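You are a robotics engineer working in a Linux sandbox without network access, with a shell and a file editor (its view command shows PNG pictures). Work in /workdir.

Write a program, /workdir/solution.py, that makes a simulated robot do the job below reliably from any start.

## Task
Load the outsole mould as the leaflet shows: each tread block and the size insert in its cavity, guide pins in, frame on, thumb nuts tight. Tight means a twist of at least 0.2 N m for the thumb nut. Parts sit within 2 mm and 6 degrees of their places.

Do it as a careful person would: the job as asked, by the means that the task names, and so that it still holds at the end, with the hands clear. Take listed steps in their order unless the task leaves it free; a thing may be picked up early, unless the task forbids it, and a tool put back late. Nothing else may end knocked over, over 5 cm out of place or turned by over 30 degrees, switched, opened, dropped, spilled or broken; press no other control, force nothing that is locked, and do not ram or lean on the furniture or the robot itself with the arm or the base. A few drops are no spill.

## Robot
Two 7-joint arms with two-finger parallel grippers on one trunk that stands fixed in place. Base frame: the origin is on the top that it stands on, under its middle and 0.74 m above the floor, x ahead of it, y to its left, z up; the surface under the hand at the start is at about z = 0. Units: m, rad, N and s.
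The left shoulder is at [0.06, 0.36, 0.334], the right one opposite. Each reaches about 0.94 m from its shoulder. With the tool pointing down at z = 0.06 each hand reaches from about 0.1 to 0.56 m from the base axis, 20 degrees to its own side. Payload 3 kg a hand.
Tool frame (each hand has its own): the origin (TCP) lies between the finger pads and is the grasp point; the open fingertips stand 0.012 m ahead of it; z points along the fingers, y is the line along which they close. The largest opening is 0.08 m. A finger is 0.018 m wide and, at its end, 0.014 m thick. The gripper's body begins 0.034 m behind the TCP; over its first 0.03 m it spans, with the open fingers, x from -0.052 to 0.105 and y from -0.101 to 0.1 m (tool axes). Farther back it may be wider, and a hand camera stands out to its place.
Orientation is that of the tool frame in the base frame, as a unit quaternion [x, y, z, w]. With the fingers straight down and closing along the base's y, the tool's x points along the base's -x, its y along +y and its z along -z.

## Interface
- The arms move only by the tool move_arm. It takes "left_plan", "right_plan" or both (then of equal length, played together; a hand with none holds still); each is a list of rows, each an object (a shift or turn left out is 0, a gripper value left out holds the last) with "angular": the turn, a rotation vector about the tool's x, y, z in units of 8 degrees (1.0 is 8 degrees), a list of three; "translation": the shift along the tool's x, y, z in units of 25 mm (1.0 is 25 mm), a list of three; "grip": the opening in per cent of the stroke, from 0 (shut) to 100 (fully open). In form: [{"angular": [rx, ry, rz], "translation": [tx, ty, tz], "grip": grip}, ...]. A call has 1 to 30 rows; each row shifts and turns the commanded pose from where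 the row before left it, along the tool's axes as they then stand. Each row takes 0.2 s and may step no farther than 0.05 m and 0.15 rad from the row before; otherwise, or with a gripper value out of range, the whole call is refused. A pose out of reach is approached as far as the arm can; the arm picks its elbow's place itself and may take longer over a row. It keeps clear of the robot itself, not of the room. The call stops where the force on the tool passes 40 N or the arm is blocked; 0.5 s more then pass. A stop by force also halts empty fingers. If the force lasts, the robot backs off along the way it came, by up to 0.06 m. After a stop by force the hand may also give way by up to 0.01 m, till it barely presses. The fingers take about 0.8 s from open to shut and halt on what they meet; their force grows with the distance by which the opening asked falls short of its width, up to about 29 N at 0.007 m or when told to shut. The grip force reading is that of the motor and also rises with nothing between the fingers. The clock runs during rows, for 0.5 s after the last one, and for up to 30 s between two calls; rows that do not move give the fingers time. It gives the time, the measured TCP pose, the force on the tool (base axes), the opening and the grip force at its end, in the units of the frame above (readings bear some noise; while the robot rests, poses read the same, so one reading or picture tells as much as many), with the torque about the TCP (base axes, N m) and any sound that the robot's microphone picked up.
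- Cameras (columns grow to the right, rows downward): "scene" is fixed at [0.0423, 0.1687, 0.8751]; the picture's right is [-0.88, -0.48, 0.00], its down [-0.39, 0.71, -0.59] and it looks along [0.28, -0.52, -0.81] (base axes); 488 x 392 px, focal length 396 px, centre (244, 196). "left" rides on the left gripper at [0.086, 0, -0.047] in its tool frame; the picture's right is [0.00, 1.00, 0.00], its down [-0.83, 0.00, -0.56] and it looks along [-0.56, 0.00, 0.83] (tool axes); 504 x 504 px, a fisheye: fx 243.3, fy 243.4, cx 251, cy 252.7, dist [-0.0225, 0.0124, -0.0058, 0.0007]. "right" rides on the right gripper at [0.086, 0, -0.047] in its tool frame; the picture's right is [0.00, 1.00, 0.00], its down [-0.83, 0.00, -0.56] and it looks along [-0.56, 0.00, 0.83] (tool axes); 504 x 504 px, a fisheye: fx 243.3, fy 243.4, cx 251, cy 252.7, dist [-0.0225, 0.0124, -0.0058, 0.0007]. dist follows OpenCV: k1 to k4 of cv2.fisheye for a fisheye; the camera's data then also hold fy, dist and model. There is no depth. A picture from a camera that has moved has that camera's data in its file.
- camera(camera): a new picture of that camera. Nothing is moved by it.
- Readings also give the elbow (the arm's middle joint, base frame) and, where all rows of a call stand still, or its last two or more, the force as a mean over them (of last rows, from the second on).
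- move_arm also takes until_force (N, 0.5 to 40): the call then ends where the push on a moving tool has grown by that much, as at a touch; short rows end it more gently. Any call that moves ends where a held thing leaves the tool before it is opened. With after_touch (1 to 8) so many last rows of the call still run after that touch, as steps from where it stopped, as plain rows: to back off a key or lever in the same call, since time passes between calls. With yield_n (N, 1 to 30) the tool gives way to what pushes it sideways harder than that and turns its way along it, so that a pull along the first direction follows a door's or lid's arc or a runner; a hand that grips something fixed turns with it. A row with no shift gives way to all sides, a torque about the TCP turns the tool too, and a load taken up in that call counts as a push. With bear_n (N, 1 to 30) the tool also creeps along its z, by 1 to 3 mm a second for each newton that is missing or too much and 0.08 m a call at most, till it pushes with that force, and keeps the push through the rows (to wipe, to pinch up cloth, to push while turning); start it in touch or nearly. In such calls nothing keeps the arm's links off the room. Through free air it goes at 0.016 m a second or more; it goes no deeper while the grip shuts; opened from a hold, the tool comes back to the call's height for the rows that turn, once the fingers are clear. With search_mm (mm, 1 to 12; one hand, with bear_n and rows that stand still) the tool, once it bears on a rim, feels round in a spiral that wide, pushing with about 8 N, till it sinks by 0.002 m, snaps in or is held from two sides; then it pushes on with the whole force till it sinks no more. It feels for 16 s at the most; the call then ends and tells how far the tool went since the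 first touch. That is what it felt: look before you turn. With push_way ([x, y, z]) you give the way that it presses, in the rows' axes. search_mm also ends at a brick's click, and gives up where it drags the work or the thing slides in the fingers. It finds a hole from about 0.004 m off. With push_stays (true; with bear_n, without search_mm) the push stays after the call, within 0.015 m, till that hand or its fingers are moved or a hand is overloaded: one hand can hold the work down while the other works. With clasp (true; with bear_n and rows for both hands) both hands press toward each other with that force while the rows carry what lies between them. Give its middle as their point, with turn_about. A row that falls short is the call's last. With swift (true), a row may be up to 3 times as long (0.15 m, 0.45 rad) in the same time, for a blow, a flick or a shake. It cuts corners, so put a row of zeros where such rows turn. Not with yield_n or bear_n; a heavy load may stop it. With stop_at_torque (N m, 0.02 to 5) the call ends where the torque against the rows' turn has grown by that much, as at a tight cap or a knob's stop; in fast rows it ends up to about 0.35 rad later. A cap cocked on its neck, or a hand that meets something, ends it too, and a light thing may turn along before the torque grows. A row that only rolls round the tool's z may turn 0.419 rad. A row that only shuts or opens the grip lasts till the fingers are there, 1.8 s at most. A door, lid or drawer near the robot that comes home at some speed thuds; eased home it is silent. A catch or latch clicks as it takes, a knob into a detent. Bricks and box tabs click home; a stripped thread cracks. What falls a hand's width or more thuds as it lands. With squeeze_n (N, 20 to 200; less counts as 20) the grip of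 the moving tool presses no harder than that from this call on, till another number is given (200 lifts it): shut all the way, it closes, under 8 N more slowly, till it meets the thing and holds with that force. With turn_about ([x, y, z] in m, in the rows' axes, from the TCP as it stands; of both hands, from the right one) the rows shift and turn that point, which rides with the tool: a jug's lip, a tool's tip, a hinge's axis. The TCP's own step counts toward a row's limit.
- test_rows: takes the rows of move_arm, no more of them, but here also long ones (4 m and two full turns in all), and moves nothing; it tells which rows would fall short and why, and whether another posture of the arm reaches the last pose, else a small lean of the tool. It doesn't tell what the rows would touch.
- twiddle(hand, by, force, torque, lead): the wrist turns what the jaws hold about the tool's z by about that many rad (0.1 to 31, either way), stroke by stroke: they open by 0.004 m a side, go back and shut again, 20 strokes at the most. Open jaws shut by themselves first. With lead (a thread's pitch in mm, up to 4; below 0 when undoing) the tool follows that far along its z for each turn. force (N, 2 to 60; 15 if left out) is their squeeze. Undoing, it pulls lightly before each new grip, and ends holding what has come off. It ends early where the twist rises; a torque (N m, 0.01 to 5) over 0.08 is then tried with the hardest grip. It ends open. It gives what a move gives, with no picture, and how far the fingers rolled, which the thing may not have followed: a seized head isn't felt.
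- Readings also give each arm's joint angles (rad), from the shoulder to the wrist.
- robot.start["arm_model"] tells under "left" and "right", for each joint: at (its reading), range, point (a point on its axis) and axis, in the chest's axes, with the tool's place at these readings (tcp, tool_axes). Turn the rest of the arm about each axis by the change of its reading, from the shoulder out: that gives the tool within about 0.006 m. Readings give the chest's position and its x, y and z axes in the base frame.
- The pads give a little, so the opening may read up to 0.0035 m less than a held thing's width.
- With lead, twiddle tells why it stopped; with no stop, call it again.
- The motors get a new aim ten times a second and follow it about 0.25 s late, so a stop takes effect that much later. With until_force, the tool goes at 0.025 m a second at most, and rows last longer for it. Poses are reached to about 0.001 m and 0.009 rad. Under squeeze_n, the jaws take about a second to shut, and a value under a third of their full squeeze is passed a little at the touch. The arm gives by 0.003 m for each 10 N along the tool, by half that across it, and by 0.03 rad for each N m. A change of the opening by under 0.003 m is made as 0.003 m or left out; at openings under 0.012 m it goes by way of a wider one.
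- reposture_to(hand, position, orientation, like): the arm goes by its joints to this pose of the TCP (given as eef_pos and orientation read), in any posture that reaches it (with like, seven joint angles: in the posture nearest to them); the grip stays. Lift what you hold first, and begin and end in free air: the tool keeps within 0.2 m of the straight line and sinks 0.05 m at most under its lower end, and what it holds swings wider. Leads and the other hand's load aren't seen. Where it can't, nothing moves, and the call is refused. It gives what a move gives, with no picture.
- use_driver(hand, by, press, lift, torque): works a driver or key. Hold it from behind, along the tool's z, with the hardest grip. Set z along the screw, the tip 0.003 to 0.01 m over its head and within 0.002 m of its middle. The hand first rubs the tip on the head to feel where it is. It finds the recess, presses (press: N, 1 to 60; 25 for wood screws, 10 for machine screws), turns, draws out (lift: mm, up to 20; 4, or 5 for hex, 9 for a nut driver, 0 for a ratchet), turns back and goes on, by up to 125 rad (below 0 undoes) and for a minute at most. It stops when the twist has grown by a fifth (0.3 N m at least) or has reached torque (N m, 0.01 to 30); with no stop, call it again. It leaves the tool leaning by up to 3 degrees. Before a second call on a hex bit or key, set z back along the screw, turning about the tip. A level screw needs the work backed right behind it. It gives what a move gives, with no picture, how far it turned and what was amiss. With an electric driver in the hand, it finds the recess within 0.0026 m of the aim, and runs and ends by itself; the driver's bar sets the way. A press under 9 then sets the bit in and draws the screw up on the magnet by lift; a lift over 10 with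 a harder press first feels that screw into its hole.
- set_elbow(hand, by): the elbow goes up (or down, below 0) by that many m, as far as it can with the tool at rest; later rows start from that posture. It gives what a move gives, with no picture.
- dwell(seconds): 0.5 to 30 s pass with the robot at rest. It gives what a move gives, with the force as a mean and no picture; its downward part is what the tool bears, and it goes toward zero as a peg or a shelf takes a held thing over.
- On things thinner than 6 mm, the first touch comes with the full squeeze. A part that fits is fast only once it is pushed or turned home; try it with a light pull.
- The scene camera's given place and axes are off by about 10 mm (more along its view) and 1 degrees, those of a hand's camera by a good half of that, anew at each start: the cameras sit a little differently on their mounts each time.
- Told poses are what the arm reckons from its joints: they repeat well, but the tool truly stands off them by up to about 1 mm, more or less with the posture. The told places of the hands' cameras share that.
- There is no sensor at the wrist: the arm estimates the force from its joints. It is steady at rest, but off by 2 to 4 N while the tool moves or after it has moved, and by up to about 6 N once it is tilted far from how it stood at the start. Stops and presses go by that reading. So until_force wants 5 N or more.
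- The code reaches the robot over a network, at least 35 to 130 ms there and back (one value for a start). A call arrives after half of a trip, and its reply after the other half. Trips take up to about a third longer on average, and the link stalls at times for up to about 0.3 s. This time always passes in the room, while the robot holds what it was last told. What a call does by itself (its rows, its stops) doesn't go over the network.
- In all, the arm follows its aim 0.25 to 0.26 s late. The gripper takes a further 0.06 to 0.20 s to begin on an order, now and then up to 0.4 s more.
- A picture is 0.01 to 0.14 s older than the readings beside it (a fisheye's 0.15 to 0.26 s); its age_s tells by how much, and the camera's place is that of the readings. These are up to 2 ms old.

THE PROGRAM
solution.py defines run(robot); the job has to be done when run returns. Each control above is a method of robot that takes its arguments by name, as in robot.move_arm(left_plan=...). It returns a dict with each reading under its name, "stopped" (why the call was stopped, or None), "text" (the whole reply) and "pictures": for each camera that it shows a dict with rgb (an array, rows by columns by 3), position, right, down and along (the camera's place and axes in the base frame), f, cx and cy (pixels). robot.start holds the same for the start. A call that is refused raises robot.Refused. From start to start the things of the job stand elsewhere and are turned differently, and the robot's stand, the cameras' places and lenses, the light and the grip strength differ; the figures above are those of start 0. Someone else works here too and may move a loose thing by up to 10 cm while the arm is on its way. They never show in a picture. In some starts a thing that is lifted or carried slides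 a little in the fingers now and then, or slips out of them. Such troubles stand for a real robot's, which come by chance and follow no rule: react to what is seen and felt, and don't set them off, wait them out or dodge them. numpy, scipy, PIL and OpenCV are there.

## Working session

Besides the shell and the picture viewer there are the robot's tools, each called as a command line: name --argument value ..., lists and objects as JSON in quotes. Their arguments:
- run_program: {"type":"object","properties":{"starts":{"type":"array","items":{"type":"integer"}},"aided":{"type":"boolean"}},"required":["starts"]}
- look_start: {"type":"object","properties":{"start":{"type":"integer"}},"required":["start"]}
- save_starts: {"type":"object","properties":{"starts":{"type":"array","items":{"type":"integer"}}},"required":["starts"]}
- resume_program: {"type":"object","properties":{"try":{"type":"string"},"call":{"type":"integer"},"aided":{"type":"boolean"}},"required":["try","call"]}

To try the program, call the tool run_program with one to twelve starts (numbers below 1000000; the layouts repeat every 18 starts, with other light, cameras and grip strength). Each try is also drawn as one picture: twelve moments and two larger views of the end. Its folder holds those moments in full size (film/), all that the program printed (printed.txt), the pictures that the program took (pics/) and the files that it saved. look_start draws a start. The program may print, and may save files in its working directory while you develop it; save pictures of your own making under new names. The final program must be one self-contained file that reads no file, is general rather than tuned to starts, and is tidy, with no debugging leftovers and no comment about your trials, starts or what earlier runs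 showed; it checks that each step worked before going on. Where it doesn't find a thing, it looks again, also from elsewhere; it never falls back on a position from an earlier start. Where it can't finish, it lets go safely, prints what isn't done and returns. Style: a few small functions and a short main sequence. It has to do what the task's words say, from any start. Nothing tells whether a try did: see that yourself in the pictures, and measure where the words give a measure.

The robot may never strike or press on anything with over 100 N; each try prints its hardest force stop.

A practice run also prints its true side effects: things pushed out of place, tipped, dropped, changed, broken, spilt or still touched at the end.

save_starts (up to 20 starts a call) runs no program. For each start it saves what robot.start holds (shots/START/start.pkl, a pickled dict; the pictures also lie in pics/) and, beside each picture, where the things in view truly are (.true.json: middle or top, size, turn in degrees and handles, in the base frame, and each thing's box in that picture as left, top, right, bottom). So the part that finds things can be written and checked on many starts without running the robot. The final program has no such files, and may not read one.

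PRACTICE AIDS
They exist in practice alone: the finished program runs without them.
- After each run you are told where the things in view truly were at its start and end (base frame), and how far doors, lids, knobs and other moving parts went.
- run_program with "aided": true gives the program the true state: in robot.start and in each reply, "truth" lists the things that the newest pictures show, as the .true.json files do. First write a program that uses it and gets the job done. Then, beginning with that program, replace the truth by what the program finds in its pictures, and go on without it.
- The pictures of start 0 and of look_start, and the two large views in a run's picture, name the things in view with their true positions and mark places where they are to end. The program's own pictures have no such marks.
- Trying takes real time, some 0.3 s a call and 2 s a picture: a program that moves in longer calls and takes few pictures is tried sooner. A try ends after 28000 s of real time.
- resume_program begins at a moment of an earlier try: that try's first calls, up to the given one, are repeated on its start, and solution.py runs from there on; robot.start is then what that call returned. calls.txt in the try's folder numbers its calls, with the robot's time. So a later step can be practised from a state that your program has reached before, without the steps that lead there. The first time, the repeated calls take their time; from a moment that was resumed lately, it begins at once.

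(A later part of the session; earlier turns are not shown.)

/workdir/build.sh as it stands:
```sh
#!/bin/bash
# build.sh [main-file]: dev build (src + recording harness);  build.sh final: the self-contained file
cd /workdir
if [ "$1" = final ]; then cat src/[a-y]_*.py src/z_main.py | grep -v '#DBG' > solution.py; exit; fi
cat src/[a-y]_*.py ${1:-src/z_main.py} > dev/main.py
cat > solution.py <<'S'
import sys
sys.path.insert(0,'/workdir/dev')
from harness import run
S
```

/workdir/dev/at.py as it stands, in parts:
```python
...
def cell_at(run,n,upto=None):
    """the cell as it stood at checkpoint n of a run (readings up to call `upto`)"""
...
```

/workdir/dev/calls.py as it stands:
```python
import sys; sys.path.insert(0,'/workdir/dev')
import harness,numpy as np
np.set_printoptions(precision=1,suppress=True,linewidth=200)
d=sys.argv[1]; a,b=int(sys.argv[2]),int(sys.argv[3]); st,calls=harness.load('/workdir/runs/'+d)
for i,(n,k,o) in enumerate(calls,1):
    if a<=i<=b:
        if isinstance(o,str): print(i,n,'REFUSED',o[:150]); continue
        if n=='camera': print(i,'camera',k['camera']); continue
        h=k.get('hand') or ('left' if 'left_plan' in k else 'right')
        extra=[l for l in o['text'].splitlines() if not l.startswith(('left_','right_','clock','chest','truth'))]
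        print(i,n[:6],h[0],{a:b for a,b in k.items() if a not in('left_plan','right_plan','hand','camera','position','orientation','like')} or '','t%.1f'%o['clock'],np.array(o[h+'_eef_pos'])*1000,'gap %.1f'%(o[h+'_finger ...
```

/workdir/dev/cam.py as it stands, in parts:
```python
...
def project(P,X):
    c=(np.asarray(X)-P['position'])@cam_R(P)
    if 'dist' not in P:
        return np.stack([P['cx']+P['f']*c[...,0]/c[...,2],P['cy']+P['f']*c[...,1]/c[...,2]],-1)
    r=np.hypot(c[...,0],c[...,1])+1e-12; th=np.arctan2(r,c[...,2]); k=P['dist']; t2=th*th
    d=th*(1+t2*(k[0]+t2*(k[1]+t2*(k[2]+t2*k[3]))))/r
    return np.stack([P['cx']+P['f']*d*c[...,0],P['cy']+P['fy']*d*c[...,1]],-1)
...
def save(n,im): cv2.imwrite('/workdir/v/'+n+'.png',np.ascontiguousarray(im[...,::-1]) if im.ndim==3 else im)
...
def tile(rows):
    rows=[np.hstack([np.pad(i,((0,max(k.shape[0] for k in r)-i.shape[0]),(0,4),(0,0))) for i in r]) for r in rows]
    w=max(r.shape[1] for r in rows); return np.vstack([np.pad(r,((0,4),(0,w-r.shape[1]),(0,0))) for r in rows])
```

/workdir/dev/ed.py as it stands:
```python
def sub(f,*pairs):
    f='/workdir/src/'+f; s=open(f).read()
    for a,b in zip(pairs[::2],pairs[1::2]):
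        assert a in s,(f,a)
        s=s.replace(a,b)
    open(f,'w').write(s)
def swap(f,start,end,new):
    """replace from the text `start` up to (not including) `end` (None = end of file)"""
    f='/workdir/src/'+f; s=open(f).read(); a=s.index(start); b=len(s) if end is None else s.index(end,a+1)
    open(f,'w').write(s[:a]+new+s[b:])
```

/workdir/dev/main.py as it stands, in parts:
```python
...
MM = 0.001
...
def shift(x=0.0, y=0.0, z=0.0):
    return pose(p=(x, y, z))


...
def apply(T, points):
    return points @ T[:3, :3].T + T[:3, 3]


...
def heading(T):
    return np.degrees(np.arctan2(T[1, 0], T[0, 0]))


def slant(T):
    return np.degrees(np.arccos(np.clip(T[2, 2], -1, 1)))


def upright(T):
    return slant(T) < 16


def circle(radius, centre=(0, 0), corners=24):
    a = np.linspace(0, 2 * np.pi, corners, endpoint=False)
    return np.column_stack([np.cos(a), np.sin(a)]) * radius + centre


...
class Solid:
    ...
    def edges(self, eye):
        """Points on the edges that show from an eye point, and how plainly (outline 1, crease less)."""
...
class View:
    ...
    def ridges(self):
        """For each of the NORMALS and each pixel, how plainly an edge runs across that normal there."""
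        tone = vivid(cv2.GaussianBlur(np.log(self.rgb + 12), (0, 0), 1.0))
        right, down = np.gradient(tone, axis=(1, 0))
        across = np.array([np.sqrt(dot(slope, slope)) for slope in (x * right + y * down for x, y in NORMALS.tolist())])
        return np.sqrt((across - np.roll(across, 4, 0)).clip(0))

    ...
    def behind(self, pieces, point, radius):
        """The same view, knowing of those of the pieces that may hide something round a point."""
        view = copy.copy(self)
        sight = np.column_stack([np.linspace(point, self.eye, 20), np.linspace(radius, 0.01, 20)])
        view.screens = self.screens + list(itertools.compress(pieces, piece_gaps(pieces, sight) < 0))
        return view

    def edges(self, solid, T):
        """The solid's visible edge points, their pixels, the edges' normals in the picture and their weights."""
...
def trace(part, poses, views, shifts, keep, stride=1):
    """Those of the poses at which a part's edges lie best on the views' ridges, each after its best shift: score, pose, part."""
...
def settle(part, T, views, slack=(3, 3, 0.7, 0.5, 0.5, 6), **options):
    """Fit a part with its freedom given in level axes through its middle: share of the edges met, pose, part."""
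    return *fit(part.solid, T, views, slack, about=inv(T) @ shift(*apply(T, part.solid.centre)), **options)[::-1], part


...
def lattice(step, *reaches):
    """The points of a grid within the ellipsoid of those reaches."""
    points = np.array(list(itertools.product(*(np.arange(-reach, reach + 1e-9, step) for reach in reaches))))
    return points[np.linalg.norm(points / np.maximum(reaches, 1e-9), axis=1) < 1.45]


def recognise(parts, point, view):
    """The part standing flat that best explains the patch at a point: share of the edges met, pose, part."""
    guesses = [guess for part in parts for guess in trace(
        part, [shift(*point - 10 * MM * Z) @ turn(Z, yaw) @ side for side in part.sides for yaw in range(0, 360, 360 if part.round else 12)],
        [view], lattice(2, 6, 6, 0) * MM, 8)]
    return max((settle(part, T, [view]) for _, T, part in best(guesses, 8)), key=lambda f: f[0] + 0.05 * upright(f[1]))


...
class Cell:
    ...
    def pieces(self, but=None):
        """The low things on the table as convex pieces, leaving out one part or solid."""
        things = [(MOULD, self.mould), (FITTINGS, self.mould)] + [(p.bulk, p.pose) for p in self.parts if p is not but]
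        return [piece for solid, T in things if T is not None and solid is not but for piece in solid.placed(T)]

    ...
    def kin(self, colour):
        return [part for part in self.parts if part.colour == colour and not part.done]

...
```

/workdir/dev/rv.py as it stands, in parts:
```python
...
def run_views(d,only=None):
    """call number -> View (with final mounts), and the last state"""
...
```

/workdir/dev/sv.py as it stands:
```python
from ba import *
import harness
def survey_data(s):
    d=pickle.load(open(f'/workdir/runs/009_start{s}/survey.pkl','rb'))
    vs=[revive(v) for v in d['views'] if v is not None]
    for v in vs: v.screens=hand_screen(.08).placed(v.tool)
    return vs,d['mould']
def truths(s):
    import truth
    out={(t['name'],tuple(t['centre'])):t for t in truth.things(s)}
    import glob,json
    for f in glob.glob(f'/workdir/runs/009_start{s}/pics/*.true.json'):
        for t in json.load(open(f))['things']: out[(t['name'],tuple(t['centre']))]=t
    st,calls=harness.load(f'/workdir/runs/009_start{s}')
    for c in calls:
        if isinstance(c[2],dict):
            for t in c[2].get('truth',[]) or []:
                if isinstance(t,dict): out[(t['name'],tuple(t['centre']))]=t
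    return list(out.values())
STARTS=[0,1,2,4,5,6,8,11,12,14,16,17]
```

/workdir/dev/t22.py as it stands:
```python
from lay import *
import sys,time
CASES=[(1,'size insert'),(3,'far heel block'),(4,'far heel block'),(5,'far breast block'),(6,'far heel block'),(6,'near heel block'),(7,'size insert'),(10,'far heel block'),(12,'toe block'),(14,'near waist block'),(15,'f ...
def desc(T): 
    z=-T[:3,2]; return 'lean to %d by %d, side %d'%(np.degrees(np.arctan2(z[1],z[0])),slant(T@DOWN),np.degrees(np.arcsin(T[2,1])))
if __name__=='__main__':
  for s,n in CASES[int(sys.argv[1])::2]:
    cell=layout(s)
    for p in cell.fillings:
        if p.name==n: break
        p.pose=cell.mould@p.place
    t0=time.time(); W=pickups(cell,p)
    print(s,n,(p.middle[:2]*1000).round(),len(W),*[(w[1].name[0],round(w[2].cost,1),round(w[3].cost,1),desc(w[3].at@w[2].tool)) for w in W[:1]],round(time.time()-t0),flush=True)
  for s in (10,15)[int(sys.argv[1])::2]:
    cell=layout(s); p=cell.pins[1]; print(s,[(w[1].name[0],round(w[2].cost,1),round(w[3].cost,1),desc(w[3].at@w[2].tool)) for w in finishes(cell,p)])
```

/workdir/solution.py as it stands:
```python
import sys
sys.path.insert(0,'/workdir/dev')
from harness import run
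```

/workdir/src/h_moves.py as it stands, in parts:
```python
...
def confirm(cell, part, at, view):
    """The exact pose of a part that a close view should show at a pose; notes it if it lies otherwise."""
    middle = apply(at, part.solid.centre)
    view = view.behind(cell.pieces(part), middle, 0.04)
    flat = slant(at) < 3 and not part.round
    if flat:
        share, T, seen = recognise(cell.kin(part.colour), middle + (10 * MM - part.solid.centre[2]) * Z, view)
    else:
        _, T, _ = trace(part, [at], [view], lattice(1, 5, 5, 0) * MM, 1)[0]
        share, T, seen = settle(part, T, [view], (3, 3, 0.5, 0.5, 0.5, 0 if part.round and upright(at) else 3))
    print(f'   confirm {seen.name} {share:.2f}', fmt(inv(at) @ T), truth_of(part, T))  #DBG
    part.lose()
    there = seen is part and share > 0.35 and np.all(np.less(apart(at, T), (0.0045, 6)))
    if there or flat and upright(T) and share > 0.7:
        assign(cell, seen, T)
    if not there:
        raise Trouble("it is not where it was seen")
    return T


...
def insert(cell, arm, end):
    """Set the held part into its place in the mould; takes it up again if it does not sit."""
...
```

```bash
cd /workdir && ls runs | tail -12 && grep -n -B3 -A3 "not where it was seen" runs/029_*/log.txt | cut -c1-220 | head -80; cat dev/at.py; cat dev/rv.py | head -60
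```

```text
026_start6
027_start12
028_start20
028_start25
028_start27
028_start31
028_start34
028_start35
029_start52
029_start53
030_start3
030_start53
runs/029_start52/log.txt-95-near ball block call 232 t 406
runs/029_start52/log.txt-96-   direct near ball block left tilt 0 0 slant 0 0 width 10 0.0 1.0 0.4 
runs/029_start52/log.txt-97-   confirm far front block 0.49 [1.8 4.2 -0.1 | 0.0 -0.0 3.8] TRUE [2.9 1.7 0. ] yaw -4 tilt 0
runs/029_start52/log.txt:98:near ball block: it is not where it was seen
runs/029_start52/log.txt-99-near ball block call 238 t 416
runs/029_start52/log.txt-100-   examined near ball block 0.72 slant 0 [289.8  49.6   9.6] 3 TRUE [0.  0.  0.4] yaw -0 tilt 0 call 247
runs/029_start52/log.txt-101-   direct near ball block left tilt 0 0 slant 0 0 width 10 0.0 1.0 0.4 
runs/029_start52/log.txt-102-   confirm far front block 0.49 [2.5 1.8 0.0 | 0.0 0.0 -161.7] TRUE [-1.6 -9.7 -0. ] yaw 162 tilt 0
runs/029_start52/log.txt:103:near ball block: it is not where it was seen
runs/029_start52/log.txt-104-near ball block call 250 t 445
runs/029_start52/log.txt-105-   noticed near ball block 0.80 [290.  50.  10.] TRUE [-0.9 -0.2  0. ] yaw 1 tilt 0
runs/029_start52/log.txt-106-   direct near ball block left tilt 0 0 slant 0 0 width 10 0.0 1.0 0.4 
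--
runs/029_start53/log.txt-28-size insert call 46 t 89
runs/029_start53/log.txt-29-   direct size insert left tilt 28 28 slant 0 0 width 22 1.1 0.7 0.7 
runs/029_start53/log.txt-30-   confirm size insert 0.55 [-3.3 -2.8 -0.1 | 0.0 0.1 -179.3] TRUE [-0.6 -0.4  0.1] yaw 179 tilt 0
runs/029_start53/log.txt:31:size insert: it is not where it was seen
runs/029_start53/log.txt-32-size insert call 50 t 99
runs/029_start53/log.txt-33-   noticed size insert 0.75 [-290.   75.    8.] TRUE [-0.3  0.7  0.1] yaw -1 tilt 0
runs/029_start53/log.txt-34-   direct size insert left tilt 28 28 slant 0 0 width 22 1.1 0.7 0.7 
runs/029_start53/log.txt-35-   confirm size insert 0.51 [-2.4 -2.3 -0.0 | 0.0 -0.0 179.5] TRUE [-0.8 -1.4  0. ] yaw 179 tilt 0
runs/029_start53/log.txt:36:size insert: it is not where it was seen
runs/029_start53/log.txt-37-size insert call 54 t 104
runs/029_start53/log.txt-38-   examined size insert 0.86 slant 1 [-290.2   74.9    7.9] 3 TRUE [-0.6  0.2  0.1] yaw 0 tilt 0 call 62
runs/029_start53/log.txt-39-   direct size insert left tilt 28 28 slant 1 0 width 22 1.1 0.7 0.7 
from sv import *
import harness,pickle,time
from t22 import desc
def cell_at(run,n,upto=None):
    """the cell as it stood at checkpoint n of a run (readings up to call `upto`)"""
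    d='/workdir/runs/'+run; r=harness.Replay(d); states=pickle.load(open(d+'/states.pkl','rb'))
    cell=Cell(r); harness.restore(cell,states[n])
    for c in r.calls[:upto or n]:
        if c[0]!='camera' and isinstance(c[2],dict): cell.readings.update(c[2])
    if upto:
        for a in cell.arms: a.aim=a.tool
    cell.P={p.name:p for p in cell.parts}
    return cell
from ba import *
import harness
def run_views(d,only=None):
    """call number -> View (with final mounts), and the last state"""
    d='/workdir/runs/'+d; st,calls=harness.load(d); states=pickle.load(open(d+'/states.pkl','rb')); s=states[min(states)]
    r=harness.Replay.__new__(harness.Replay); r.start,r.calls,r.n,r.upto,r.truth,r.clock=st,calls,0,10**9,None,0
    cell=Cell(r); harness.restore(cell,s); views={}
    for i,(n,k,o) in enumerate(calls,1):
        if isinstance(o,str): continue
        if n=='camera' and k['camera']!='scene':
            if only is not None and i not in only: continue
            arm=cell.arms[k['camera']=='right']; r.n=i-1; views[i]=arm.look(); views[i].arm=arm; views[i].truth=o.get('truth')
        else: cell.readings.update(o)
    return cell,views,states
```

```bash
cd /workdir && ./build.sh && python dev/calls.py 029_start52 232 252 60 | cut -c1-160; python dev/calls.py 029_start53 46 56 60 | cut -c1-160; cat dev/pic.py | head -30
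```

```text
232 move_a r {'until_force': 11} t405.5 [223.9 -60.5  45.9] gap 0.0 F [-1.3 -1.8  7.9] T [-0.02, 0.12, -0.02] right joints allow a turn about the tool's z of: [
233 move_a r  t407.0 [223.7 -60.8 112.7] gap 0.0 F [ 1.4  0.  -0.3] T [0.03, 0.13, -0.02] right joints allow a turn about the tool's z of: [2.618, -3.
234 repost r  t411.0 [ 355.1 -566.7  360.2] gap 0.0 F [1.9 1.2 1. ] T [-0.09, 0.26, 0.17] 
235 repost l  t413.7 [570.9 -66.3 258.1] gap 0.0 F [-0.7 -1.   0.9] T [-0.05, 0.0, 0.06] 
236 repost l  t415.5 [ 343.  -328.8   68.9] gap 0.0 F [-0.8 -0.3  1. ] T [-0.07, -0.19, 0.15] 
237 move_a l  t416.5 [ 343.2 -328.8   68.9] gap 20.0 F [-1.2  0.2  1.1] T [-0.06, -0.2, 0.12] left joints allow a turn about the tool's z of: [4.712, -1.5
238 camera left
239 repost l  t419.1 [ 352.2 -306.   177.2] gap 20.0 F [-2.3  0.4 -0.2] T [-0.21, -0.29, 0.12] 
240 camera left
241 repost l  t422.1 [ 326.9 -320.8   96.3] gap 20.0 F [-1.4  0.6 -0.5] T [-0.06, -0.1, 0.11] 
242 camera left
243 repost l  t427.2 [ 331.9 -318.5   93.6] gap 20.0 F [-1.8 -0.2  0.8] T [-0.11, -0.19, -0.09] 
244 camera left
245 repost l  t429.5 [ 319.8 -304.5  136.1] gap 20.0 F [-0.7 -1.4  0.5] T [0.09, -0.04, 0.08] 
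246 repost l  t431.1 [ 300.5 -281.5   53.7] gap 20.0 F [-1.3  0.5  1.1] T [-0.04, -0.15, 0.08] 
247 camera left
248 repost l  t442.7 [ 508.5 -325.2  288.5] gap 20.0 F [-1.3 -0.3  0.9] T [0.0, -0.15, 0.07] 
249 repost l  t444.9 [ 343.5 -330.7   69. ] gap 20.0 F [-0.2 -1.1  0.5] T [0.02, 0.03, 0.11] 
250 camera left
251 repost l  t447.2 [ 351.2 -307.5  177.5] gap 20.0 F [-1.7  1.1 -0.3] T [-0.26, -0.27, 0.07] 
252 camera left
46 camera right
47 repost r  t95.0 [ 354.5 -566.8  359.7] gap 80.0 F [-0.8  1.2 -0.6] T [-0.24, 0.06, 0.06] 
48 repost l  t97.7 [469.5 106.5 331.4] gap 80.0 F [-0.8  0.3 -0.7] T [-0.13, -0.29, -0.02] 
49 repost l  t99.3 [334.1 -37.9  92. ] gap 80.0 F [ 1.   0.8 -0.4] T [-0.12, 0.08, 0.03] 
50 camera left
51 repost l  t101.8 [378.8 -29.2 176.7] gap 80.0 F [-0.6 -1.  -1.7] T [0.07, -0.19, -0.08] 
52 camera left
53 repost l  t104.5 [332.6 -37.2  91.5] gap 80.0 F [ 1.9  0.9 -1.2] T [0.02, 0.02, -0.01] 
54 camera left
55 repost l  t107.2 [386.4 -60.5 175.9] gap 80.0 F [ 0.8  0.1 -3.1] T [-0.14, 0.06, -0.01] 
56 camera left
import sys; sys.path.insert(0,'/workdir/dev')
import harness,numpy as np,cv2,os
from cam import *
d=sys.argv[1]; st,calls=harness.load('/workdir/runs/'+d); ims=[]
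for a in sys.argv[2:]:
    a=a.split(':'); im=list(calls[int(a[0])-1][2]['pictures'].values())[0]['rgb']
    if len(a)>1:
        x,y,s=map(int,a[1].split(',')); im=cv2.resize(im[max(y-s//2,0):y+s//2,max(x-s//2,0):x+s//2],(504,504),interpolation=cv2.INTER_CUBIC)
    ims.append((255*(im/255.)**0.8).astype(np.uint8))
if os.path.exists('/workdir/v/a.png'): os.remove('/workdir/v/a.png')
save('a',tile([ims[i:i+3] for i in range(0,len(ims),3)]))
```

```bash
cd /workdir && cat > dev/c1.py <<'E'
from at import *
from rv import run_views
from cam import *
ims=[]
for run,ck,n,name in (('029_start52',232,238,'near ball block'),('029_start53',46,50,'size insert'),('029_start53',50,54,'size insert')):
    cell=cell_at(run,ck,n); _,views,_=run_views(run,[n]); view=views[n]; part=cell.P[name]
    at=part.pose if part.pose is not None else None
    if at is None: at=cell_at(run,46,n).P[name].pose
    middle=apply(at,part.solid.centre); view=view.behind(cell.pieces(part),middle,0.04)
    _,T,_=trace(part,[at],[view],lattice(1,5,5,0)*MM,1)[0]
    s,T,_=settle(part,T,[view],(3,3,.5,.5,.5,3)); print(run,'expected',round(s,2),fmt(inv(at)@T))
    s2,T2,p2=recognise(cell.kin(part.colour),middle+(10*MM-part.solid.centre[2])*Z,view); print('  rec',p2.name,round(s2,2),fmt(inv(at)@T2))
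    c=view.project(middle).astype(int); k=5
    im=cv2.resize((255*(view.rgb/255)**.8).astype(np.uint8)[c[1]-50:c[1]+50,c[0]-50:c[0]+50],None,fx=k,fy=k,interpolation=cv2.INTER_CUBIC)
    for p in view.edges(part.solid,T)[1]: cv2.circle(im,tuple(((p-c+50.5)*k).astype(int)),1,(255,0,0),-1)
    ims.append(im)
save('a',tile([ims]))
E
cd dev && OMP_NUM_THREADS=1 python c1.py
```

```text
029_start52 expected 0.71 [-0.6 0.8 -0.3 | -0.0 -0.1 -0.2]
  rec far front block 0.49 [1.8 4.2 -0.1 | 0.0 -0.0 3.8]
029_start53 expected 0.57 [-0.2 1.8 -0.0 | -0.0 -0.0 -0.4]
  rec size insert 0.55 [-3.3 -2.8 -0.1 | 0.0 0.1 -179.3]
029_start53 expected 0.53 [-0.8 2.8 -0.0 | -0.0 0.0 0.7]
  rec size insert 0.55 [-1.5 2.7 -0.1 | 0.0 -0.0 -0.7]
```

View /workdir/v/a.png

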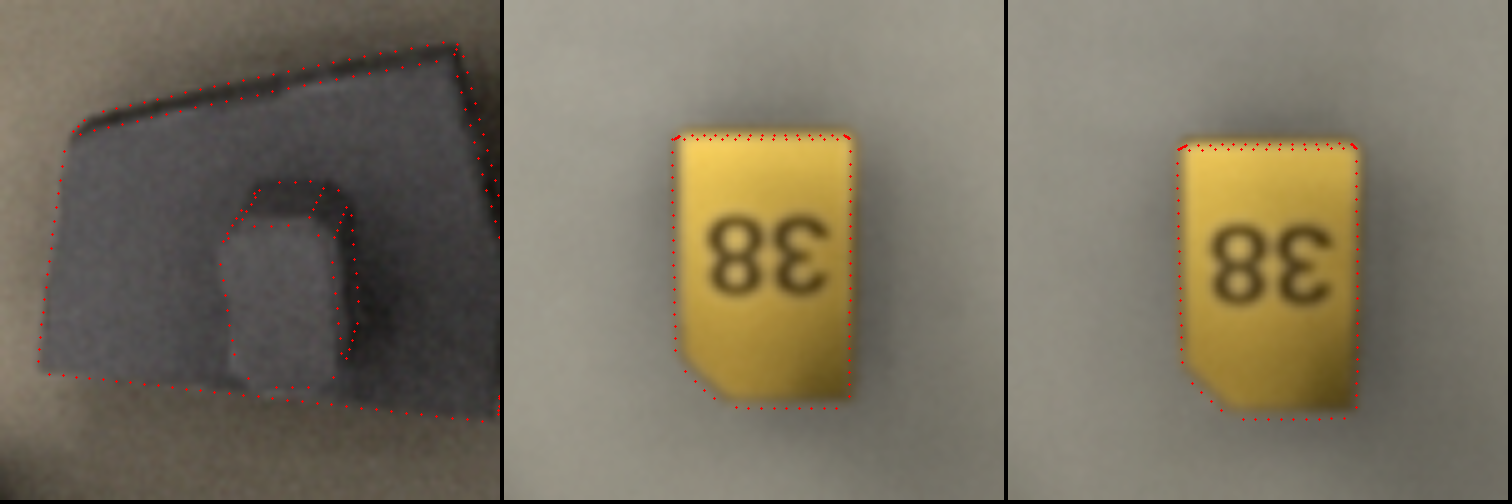

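```bash
cd /workdir && cat > dev/c2.py <<'E'
from at import *
from rv import run_views
from cam import *
ims=[]
for run,ck,n,name in (('029_start53',46,50,'size insert'),):
    cell=cell_at(run,ck,n); _,views,_=run_views(run,[n]); view=views[n]; part=cell.P[name]
    at=part.pose
    t=[t for t in view.truth if isinstance(t,dict) and np.linalg.norm(t['centre']-part.middle)<0.02]; print(t, part.middle, heading(at))
    middle=apply(at,part.solid.centre); view=view.behind(cell.pieces(part),middle,0.04)
    for dy in np.arange(-3,3.1,1):
        T0=at@shift(y=dy*MM); s0=trace(part,[T0],[view],np.zeros((1,3)),1)[0][0]
        s,T,_=settle(part,T0,[view],(3,3,.5,.5,.5,3)); print(dy,round(s0,3),round(s,2),fmt(inv(at)@T))
    c=view.project(middle).astype(int); k=8
    im=cv2.resize((255*(view.rgb/255)**.8).astype(np.uint8)[c[1]-35:c[1]+35,c[0]-35:c[0]+35],None,fx=k,fy=k,interpolation=cv2.INTER_CUBIC)
    _,px,_,w=view.edges(part.solid,at)
    for p,ww in zip(px,w): cv2.circle(im,tuple(((p-c+35.5)*k).astype(int)),1,(255,0,0) if ww>.5 else (0,0,255),-1)
    ims.append(im)
    r=cv2.resize((view.ridges.max(0)*400).clip(0,255).astype(np.uint8)[c[1]-35:c[1]+35,c[0]-35:c[0]+35],None,fx=k,fy=k,interpolation=cv2.INTER_CUBIC); ims.append(np.dstack([r]*3))
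    print(np.round(view.rgb[c[1]-34:c[1]-18,c[0]]).astype(int).tolist(), np.round(view.rgb[c[1]+22:c[1]+36,c[0]]).astype(int).tolist())
save('a',tile([ims]))
E
cd dev && OMP_NUM_THREADS=1 python c2.py
```

```text
[{'name': 'brass size insert', 'centre': [0.321, -0.06, 0.008], 'size': [0.022, 0.034, 0.016], 'yaw': -27.0, 'tilt': 0, 'foot_top_z': [0.0, 0.016]}] [ 0.32 -0.06  0.01] -26.765814358896886
-3.0 0.203 0.28 [-0.3 -2.7 -0.0 | -0.0 0.0 -0.3]
-2.0 0.222 0.28 [-0.3 -2.6 -0.0 | 0.0 0.0 -0.4]
-1.0 0.294 0.34 [-0.3 0.3 -0.0 | -0.0 0.0 -0.2]
0.0 0.372 0.46 [-0.3 1.3 -0.1 | 0.0 -0.0 -0.3]
1.0 0.412 0.57 [-0.2 1.8 -0.0 | 0.0 -0.0 -0.3]
2.0 0.37 0.57 [-0.2 1.8 -0.0 | 0.0 -0.0 -0.3]
3.0 0.299 0.57 [-0.2 1.8 -0.0 | 0.0 -0.0 -0.3]
[[119, 116, 104], [118, 114, 102], [115, 112, 100], [112, 109, 99], [108, 106, 96], [104, 101, 92], [103, 99, 90], [103, 99, 89], [102, 96, 79], [108, 94, 64], [144, 119, 62], [190, 156, 70], [219, 177, 72], [227, 183, 68], [226, 181, 66], [222, 178, 64]] [[142, 110, 38], [140, 109, 37], [139, 108, 37], [137, 106, 36], [134, 104, 35], [132, 102, 36], [127, 99, 39], [115, 93, 46], [107, 92, 60], [103, 95, 76], [100, 95, 84], [100, 96, 86], [101, 98, 87], [102, 99, 88]]
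```

View /workdir/v/a.png

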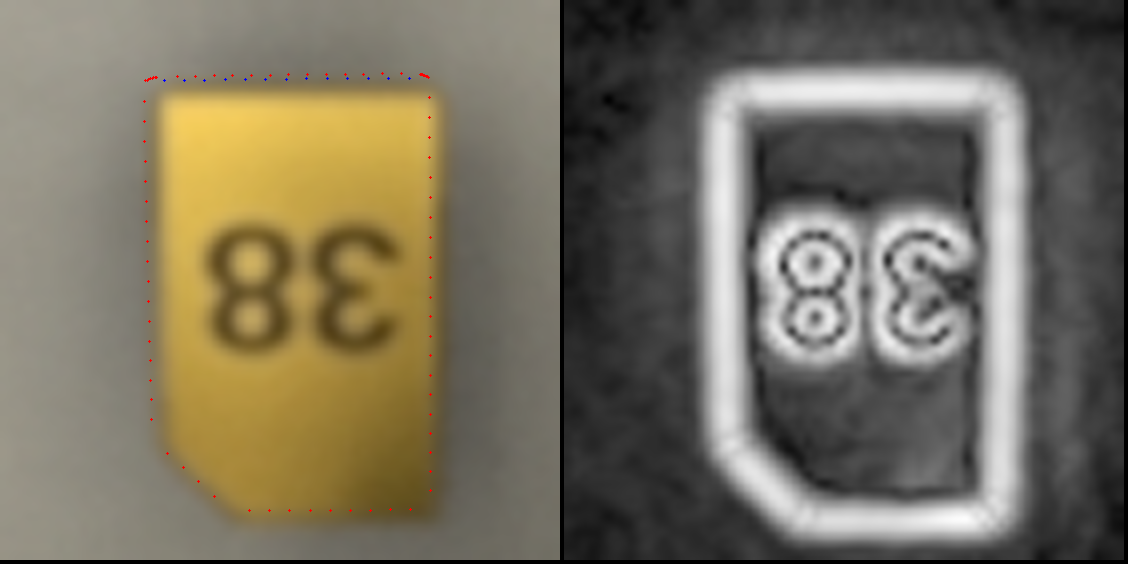

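```bash
cd /workdir && python - <<'E'
import sys; sys.path.insert(0,'dev')
from ed import *
sub('src/h_moves.py','''    flat = slant(at) < 3 and not part.round
    if flat:
        share, T, seen = recognise(cell.kin(part.colour), middle + (10 * MM - part.solid.centre[2]) * Z, view)
    else:
        _, T, _ = trace(part, [at], [view], lattice(1, 5, 5, 0) * MM, 1)[0]
        share, T, seen = settle(part, T, [view], (3, 3, 0.5, 0.5, 0.5, 0 if part.round and upright(at) else 3))
''','''    _, T, _ = trace(part, [at], [view], lattice(1, 5, 5, 0) * MM, 1)[0]
    share, T, seen = settle(part, T, [view], (3, 3, 0.5, 0.5, 0.5, 0 if part.round and upright(at) else 3))
    flat = slant(at) < 3 and not part.round
    if flat:
        rival = recognise(cell.kin(part.colour), middle + (10 * MM - part.solid.centre[2]) * Z, view)
        share, T, seen = rival if rival[0] > share + 0.08 else (share, T, seen)
''')
E
./build.sh && cp -r src src_031 && rm -f dev/resume.txt; python -c "import ast;ast.parse(open('dev/main.py').read())"; df -h /workdir | tail -1; du -sh runs
```

```text
/dev/vda        252G  8.7G   73G  11% /
7.1G	runsTraceback (most recent call last):
  File "<stdin>", line 3, in <module>
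  File "/workdir/dev/ed.py", line 2, in sub
    f='/workdir/src/'+f; s=open(f).read()
                           ~~~~^^^
FileNotFoundError: [Errno 2] No such file or directory: '/workdir/src/src/h_moves.py'
```

run_program --starts '[36,47,48,50,51,44]' --aided true

```text
start 36: the program ran to its end; ended at 879 s after 495 calls; force stops 1, the hardest at 47 N; side effects: none; picture: runs/031_start36/film.png
truly, at the start (base frame, m): orange tread block middle [0.38, -0.573, 0.01], turned 76.0 degrees; black tread block middle [0.08, -0.514, 0.01], turned 163.0 degrees; grey tread block middle [0.196, -0.658, 0.01], turned 34.0 degrees; grey tread block middle [0.342, -0.686, 0.01], turned 33.0 degrees; black tread block middle [0.241, -0.119, 0.01], turned 176.0 degrees; black tread block middle [0.142, -0.068, 0.01], turned -166.0 degrees; orange tread block middle [0.529, -0.018, 0.01], turned -140.0 degrees; grey tread block middle [0.063, -0.651, 0.01], turned 11.0 degrees; black tread block middle [0.115, -0.149, 0.01], turned -99.0 degrees; black tread block middle [0.374, -0.107, 0.01], turned -118.0 degrees; orange tread block middle [0.57, -0.644, 0.01], turned 82.0 degrees; brass size insert middle [0.312, -0.09, 0.008], turned -124.0 degrees; blue mould frame middle [0.418, -0.35, 0.016], turned -90.0 degrees; guide pin middle [0.468, -0.058, 0.027], turned 90.0 degrees; guide pin middle [0.468, -0.642, 0.027], turned 90.0 degrees; thumb nut middle [0.181, -0.147, 0.009], turned -23.0 degrees
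truly, at the end (base frame, m): orange tread block middle [0.25, -0.464, 0.024], turned -90.0 degrees; black tread block middle [0.224, -0.434, 0.024], turned -91.0 degrees; grey tread block middle [0.268, -0.432, 0.024], turned -90.0 degrees; grey tread block middle [0.224, -0.398, 0.024], turned -90.0 degrees; black tread block middle [0.268, -0.399, 0.024], turned -90.0 degrees; black tread block middle [0.224, -0.36, 0.024], turned -90.0 degrees; orange tread block middle [0.264, -0.361, 0.024], turned -90.0 degrees; grey tread block middle [0.229, -0.28, 0.024], turned -90.0 degrees; black tread block middle [0.261, -0.281, 0.024], turned -90.0 degrees; black tread block middle [0.227, -0.243, 0.024], turned -90.0 degrees; orange tread block middle [0.26, -0.242, 0.024], turned -90.0 degrees; brass size insert middle [0.242, -0.32, 0.022], turned -90.0 degrees; blue mould frame middle [0.245, -0.351, 0.024], turned -90.0 degrees; guide pin middle [0.296, -0.22, 0.026], turned -29.0 degrees; guide pin middle [0.195, -0.485, 0.026], turned 149.0 degrees; thumb nut middle [0.301, -0.345, 0.037], turned 7.0 degrees
end call 490 t 870
Not done: far thumb nut, near thumb nut
 real 1203 s, in calls 1133 s

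start 47: the program ran to its end; ended at 943 s after 510 calls; force stops 2, the hardest at 46 N; side effects: none; picture: runs/031_start47/film.png
truly, at the start (base frame, m): orange tread block middle [0.399, -0.566, 0.01], turned -151.0 degrees; black tread block middle [0.389, -0.679, 0.01], turned 118.0 degrees; grey tread block middle [0.031, -0.576, 0.01], turned 179.0 degrees; grey tread block middle [0.169, -0.564, 0.01], turned -98.0 degrees; black tread block middle [0.211, -0.059, 0.01], turned -12.0 degrees; black tread block middle [0.207, -0.142, 0.01], turned -112.0 degrees; grey tread block middle [0.219, -0.654, 0.01], turned -48.0 degrees; black tread block middle [0.074, -0.083, 0.01], turned 18.0 degrees; black tread block middle [0.292, -0.041, 0.01], turned -116.0 degrees; orange tread block middle [0.288, -0.587, 0.01], turned -79.0 degrees; brass size insert middle [0.564, -0.06, 0.008], turned 17.0 degrees; blue mould frame middle [0.418, -0.35, 0.016], turned -90.0 degrees; guide pin middle [0.468, -0.058, 0.027], turned 90.0 degrees; guide pin middle [0.468, -0.642, 0.027], turned 90.0 degrees; thumb nut middle [0.227, -0.245, 0.027], turned 42.0 degrees; thumb nut middle [0.191, -0.526, 0.009], turned -157.0 degrees
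truly, at the end (base frame, m): orange tread block middle [0.25, -0.464, 0.024], turned -90.0 degrees; black tread block middle [0.225, -0.434, 0.024], turned -90.0 degrees; grey tread block middle [0.268, -0.432, 0.024], turned -90.0 degrees; grey tread block middle [0.223, -0.397, 0.024], turned -90.0 degrees; black tread block middle [0.267, -0.398, 0.024], turned -90.0 degrees; black tread block middle [0.224, -0.36, 0.024], turned -90.0 degrees; orange tread block middle [0.264, -0.361, 0.024], turned -90.0 degrees; grey tread block middle [0.228, -0.279, 0.024], turned -90.0 degrees; black tread block middle [0.26, -0.28, 0.024], turned -90.0 degrees; black tread block middle [0.227, -0.243, 0.024], turned -90.0 degrees; orange tread block middle [0.261, -0.242, 0.024], turned -90.0 degrees; brass size insert middle [0.242, -0.32, 0.022], turned -90.0 degrees; blue mould frame middle [0.245, -0.35, 0.024], turned -90.0 degrees; guide pin middle [0.296, -0.22, 0.026], turned 8.0 degrees; guide pin middle [0.195, -0.485, 0.026], turned 152.0 degrees; thumb nut middle [0.301, -0.345, 0.037], turned -150.0 degrees
end call 505 t 932
Not done: far thumb nut, near thumb nut
 real 1222 s, in calls 1155 s

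start 48: the program ran to its end; ended at 821 s after 507 calls; force stops 0; side effects: none; picture: runs/031_start48/film.png
truly, at the start (base frame, m): orange tread block middle [0.629, -0.624, 0.01], turned 51.0 degrees; black tread block middle [0.325, -0.609, 0.01], turned -145.0 degrees; grey tread block middle [0.093, -0.509, 0.01], turned -20.0 degrees; grey tread block middle [0.095, -0.595, 0.01], turned 171.0 degrees; black tread block middle [0.301, -0.112, 0.01], turned 66.0 degrees; black tread block middle [0.399, -0.056, 0.01], turned 80.0 degrees; orange tread block middle [0.273, 0.007, 0.01], turned -44.0 degrees; grey tread block middle [0.257, -0.603, 0.01], turned -85.0 degrees; black tread block middle [0.528, -0.038, 0.01], turned -84.0 degrees; orange tread block middle [0.185, -0.545, 0.01], turned -92.0 degrees; brass size insert middle [0.059, -0.158, 0.008], turned -25.0 degrees; blue mould frame middle [0.418, -0.3, 0.016], turned -90.0 degrees; guide pin middle [0.468, -0.008, 0.027], turned 90.0 degrees; guide pin middle [0.468, -0.592, 0.027], turned 90.0 degrees; thumb nut middle [0.419, -0.241, 0.009], turned -120.0 degrees; thumb nut middle [0.222, -0.384, 0.027], turned 12.0 degrees
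truly, at the end (base frame, m): orange tread block middle [0.25, -0.415, 0.024], turned -90.0 degrees; black tread block middle [0.225, -0.384, 0.024], turned -90.0 degrees; grey tread block middle [0.268, -0.382, 0.024], turned -89.0 degrees; grey tread block middle [0.223, -0.348, 0.024], turned -91.0 degrees; black tread block middle [0.268, -0.349, 0.024], turned -90.0 degrees; black tread block middle [0.225, -0.31, 0.024], turned -90.0 degrees; orange tread block middle [0.264, -0.311, 0.024], turned -90.0 degrees; grey tread block middle [0.228, -0.23, 0.024], turned -90.0 degrees; black tread block middle [0.261, -0.231, 0.024], turned -90.0 degrees; black tread block middle [0.227, -0.193, 0.024], turned -90.0 degrees; orange tread block middle [0.26, -0.192, 0.024], turned -90.0 degrees; brass size insert middle [0.242, -0.27, 0.022], turned -90.0 degrees; blue mould frame middle [0.418, -0.3, 0.016], turned -90.0 degrees; guide pin middle [0.296, -0.17, 0.026], turned -30.0 degrees; guide pin middle [0.195, -0.435, 0.026], turned 110.0 degrees; thumb nut middle [0.419, -0.241, 0.009], turned -120.0 degrees
end call 503 t 813
Not done: frame, far thumb nut, near thumb nut
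 real 1086 s, in calls 991 s

start 50: the program ran to its end; ended at 1021 s after 555 calls; force stops 1, the hardest at 49 N; side effects: none; picture: runs/031_start50/film.png
truly, at the start (base frame, m): orange tread block middle [0.589, -0.705, 0.01], turned -120.0 degrees; black tread block middle [0.143, -0.511, 0.01], turned 171.0 degrees; grey tread block middle [0.354, -0.651, 0.01], turned -121.0 degrees; grey tread block middle [0.356, -0.578, 0.01], turned 134.0 degrees; black tread block middle [0.261, -0.059, 0.01], turned -176.0 degrees; black tread block middle [0.111, -0.014, 0.01], turned -101.0 degrees; orange tread block middle [0.176, -0.079, 0.01], turned -176.0 degrees; grey tread block middle [0.54, -0.614, 0.01], turned 145.0 degrees; black tread block middle [0.288, -0.126, 0.01], turned 96.0 degrees; black tread block middle [0.358, -0.116, 0.01], turned 148.0 degrees; brass size insert middle [0.126, -0.139, 0.008], turned 5.0 degrees; blue mould frame middle [0.418, -0.35, 0.016], turned -90.0 degrees; guide pin middle [0.468, -0.058, 0.027], turned 90.0 degrees; guide pin middle [0.468, -0.642, 0.027], turned 90.0 degrees; thumb nut middle [0.392, -0.158, 0.009], turned -20.0 degrees; thumb nut middle [0.199, -0.552, 0.009], turned 57.0 degrees
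truly, at the end (base frame, m): orange tread block middle [0.25, -0.464, 0.024], turned -90.0 degrees; black tread block middle [0.225, -0.434, 0.024], turned -90.0 degrees; grey tread block middle [0.267, -0.432, 0.024], turned -90.0 degrees; grey tread block middle [0.224, -0.397, 0.024], turned -90.0 degrees; black tread block middle [0.268, -0.399, 0.024], turned -90.0 degrees; black tread block middle [0.224, -0.36, 0.024], turned -90.0 degrees; orange tread block middle [0.264, -0.361, 0.024], turned -90.0 degrees; grey tread block middle [0.228, -0.281, 0.024], turned -90.0 degrees; black tread block middle [0.26, -0.28, 0.024], turned -90.0 degrees; black tread block middle [0.227, -0.243, 0.024], turned -90.0 degrees; orange tread block middle [0.26, -0.242, 0.024], turned -90.0 degrees; brass size insert middle [0.242, -0.32, 0.022], turned -90.0 degrees; blue mould frame middle [0.245, -0.351, 0.024], turned -90.0 degrees; guide pin middle [0.296, -0.22, 0.026], turned -29.0 degrees; guide pin middle [0.195, -0.485, 0.026], turned 172.0 degrees; thumb nut middle [0.301, -0.345, 0.037], turned 5.0 degrees
end call 550 t 1012
Not done: far thumb nut, near thumb nut
 real 1360 s, in calls 1260 s

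start 51: the program ran to its end; ended at 2028 s after 958 calls; force stops 1, the hardest at 40 N; side effects: none; picture: runs/031_start51/film.png
truly, at the start (base frame, m): orange tread block middle [0.482, -0.555, 0.01], turned -98.0 degrees; black tread block middle [0.133, -0.533, 0.01], turned 2.0 degrees; grey tread block middle [0.288, -0.474, 0.01], turned -158.0 degrees; black tread block middle [0.154, -0.235, 0.01], turned 137.0 degrees; black tread block middle [0.303, 0.031, 0.01], turned 23.0 degrees; orange tread block middle [0.063, 0.129, 0.01], turned -10.0 degrees; grey tread block middle [0.388, -0.542, 0.01], turned 16.0 degrees; black tread block middle [0.182, 0.085, 0.01], turned -96.0 degrees; black tread block middle [0.404, -0.002, 0.01], turned -166.0 degrees; orange tread block middle [0.335, -0.408, 0.01], turned 1.0 degrees; brass size insert middle [0.056, -0.141, 0.008], turned 45.0 degrees; blue mould frame middle [0.412, -0.202, 0.016], turned -90.0 degrees; guide pin middle [0.468, 0.092, 0.027], turned 90.0 degrees; guide pin middle [0.468, -0.492, 0.027], turned 90.0 degrees; thumb nut middle [0.275, 0.098, 0.009], turned 141.0 degrees; thumb nut middle [0.277, -0.51, 0.009], turned 120.0 degrees
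truly, at the end (base frame, m): orange tread block middle [0.25, -0.314, 0.024], turned -89.0 degrees; black tread block middle [0.225, -0.283, 0.024], turned -90.0 degrees; grey tread block middle [0.267, -0.282, 0.024], turned -90.0 degrees; grey tread block middle [0.223, -0.248, 0.024], turned -90.0 degrees; black tread block middle [0.268, -0.248, 0.024], turned -90.0 degrees; black tread block middle [0.224, -0.21, 0.024], turned -90.0 degrees; orange tread block middle [0.264, -0.211, 0.024], turned -91.0 degrees; grey tread block middle [0.228, -0.13, 0.024], turned -90.0 degrees; black tread block middle [0.261, -0.131, 0.024], turned -90.0 degrees; black tread block middle [0.227, -0.093, 0.024], turned -90.0 degrees; orange tread block middle [0.261, -0.092, 0.024], turned -90.0 degrees; brass size insert middle [0.242, -0.17, 0.022], turned -90.0 degrees; blue mould frame middle [0.412, -0.202, 0.016], turned -90.0 degrees; guide pin middle [0.468, -0.492, 0.027], turned 90.0 degrees; thumb nut middle [0.277, -0.51, 0.009], turned 120.0 degrees; card tube middle [0.335, -0.633, 0.08], turned 90.0 degrees
truly, parts that move: right upper tongue turns from 0 (shut) to 75 (open) degrees: -0 at the start, -0 to -0 on the way, -0 at the end
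end call 954 t 2018
Not done: toe guide pin, frame, far thumb nut, near thumb nut
 real 2524 s, in calls 2131 s

start 44: the program ran to its end; ended at 1067 s after 580 calls; force stops 1, the hardest at 40 N; side effects: none; picture: runs/031_start44/film.png
truly, at the start (base frame, m): orange tread block middle [0.107, -0.041, 0.01], turned 26.0 degrees; black tread block middle [0.591, -0.377, 0.01], turned 104.0 degrees; grey tread block middle [0.111, -0.162, 0.01], turned -172.0 degrees; grey tread block middle [0.35, -0.391, 0.01], turned 173.0 degrees; black tread block middle [0.277, 0.246, 0.01], turned 17.0 degrees; black tread block middle [0.203, 0.155, 0.01], turned -83.0 degrees; orange tread block middle [0.57, 0.251, 0.01], turned 175.0 degrees; grey tread block middle [0.448, -0.429, 0.01], turned -128.0 degrees; black tread block middle [0.097, 0.038, 0.01], turned -67.0 degrees; black tread block middle [0.023, 0.162, 0.01], turned 130.0 degrees; orange tread block middle [0.333, -0.256, 0.01], turned -109.0 degrees; brass size insert middle [0.36, 0.277, 0.008], turned 19.0 degrees; blue mould frame middle [0.418, -0.05, 0.016], turned -90.0 degrees; guide pin middle [0.468, 0.242, 0.027], turned 90.0 degrees; guide pin middle [0.468, -0.342, 0.027], turned 90.0 degrees; thumb nut middle [0.206, 0.125, 0.01], turned 146.0 degrees
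truly, at the end (base frame, m): orange tread block middle [0.25, -0.164, 0.024], turned -90.0 degrees; grey tread block middle [0.267, -0.132, 0.024], turned -90.0 degrees; grey tread block middle [0.223, -0.098, 0.024], turned -90.0 degrees; black tread block middle [0.267, -0.099, 0.024], turned -90.0 degrees; black tread block middle [0.224, -0.06, 0.024], turned -90.0 degrees; orange tread block middle [0.264, -0.061, 0.024], turned -90.0 degrees; grey tread block middle [0.229, 0.02, 0.024], turned -90.0 degrees; black tread block middle [0.261, 0.019, 0.024], turned -90.0 degrees; black tread block middle [0.227, 0.057, 0.024], turned -90.0 degrees; orange tread block middle [0.26, 0.058, 0.024], turned -90.0 degrees; brass size insert middle [0.242, -0.02, 0.022], turned -90.0 degrees; blue mould frame middle [0.418, -0.05, 0.016], turned -90.0 degrees; guide pin middle [0.468, -0.342, 0.027], turned 90.0 degrees; thumb nut middle [0.203, 0.121, 0.012], turned 155.0 degrees; thumb nut middle [0.306, 0.16, 0.009], turned -158.0 degrees; card tube middle [0.335, -0.483, 0.08], turned 90.0 degrees
end call 576 t 1060
Not done: toe guide pin, frame, far thumb nut, near thumb nut
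 real 1376 s, in calls 1198 s
```

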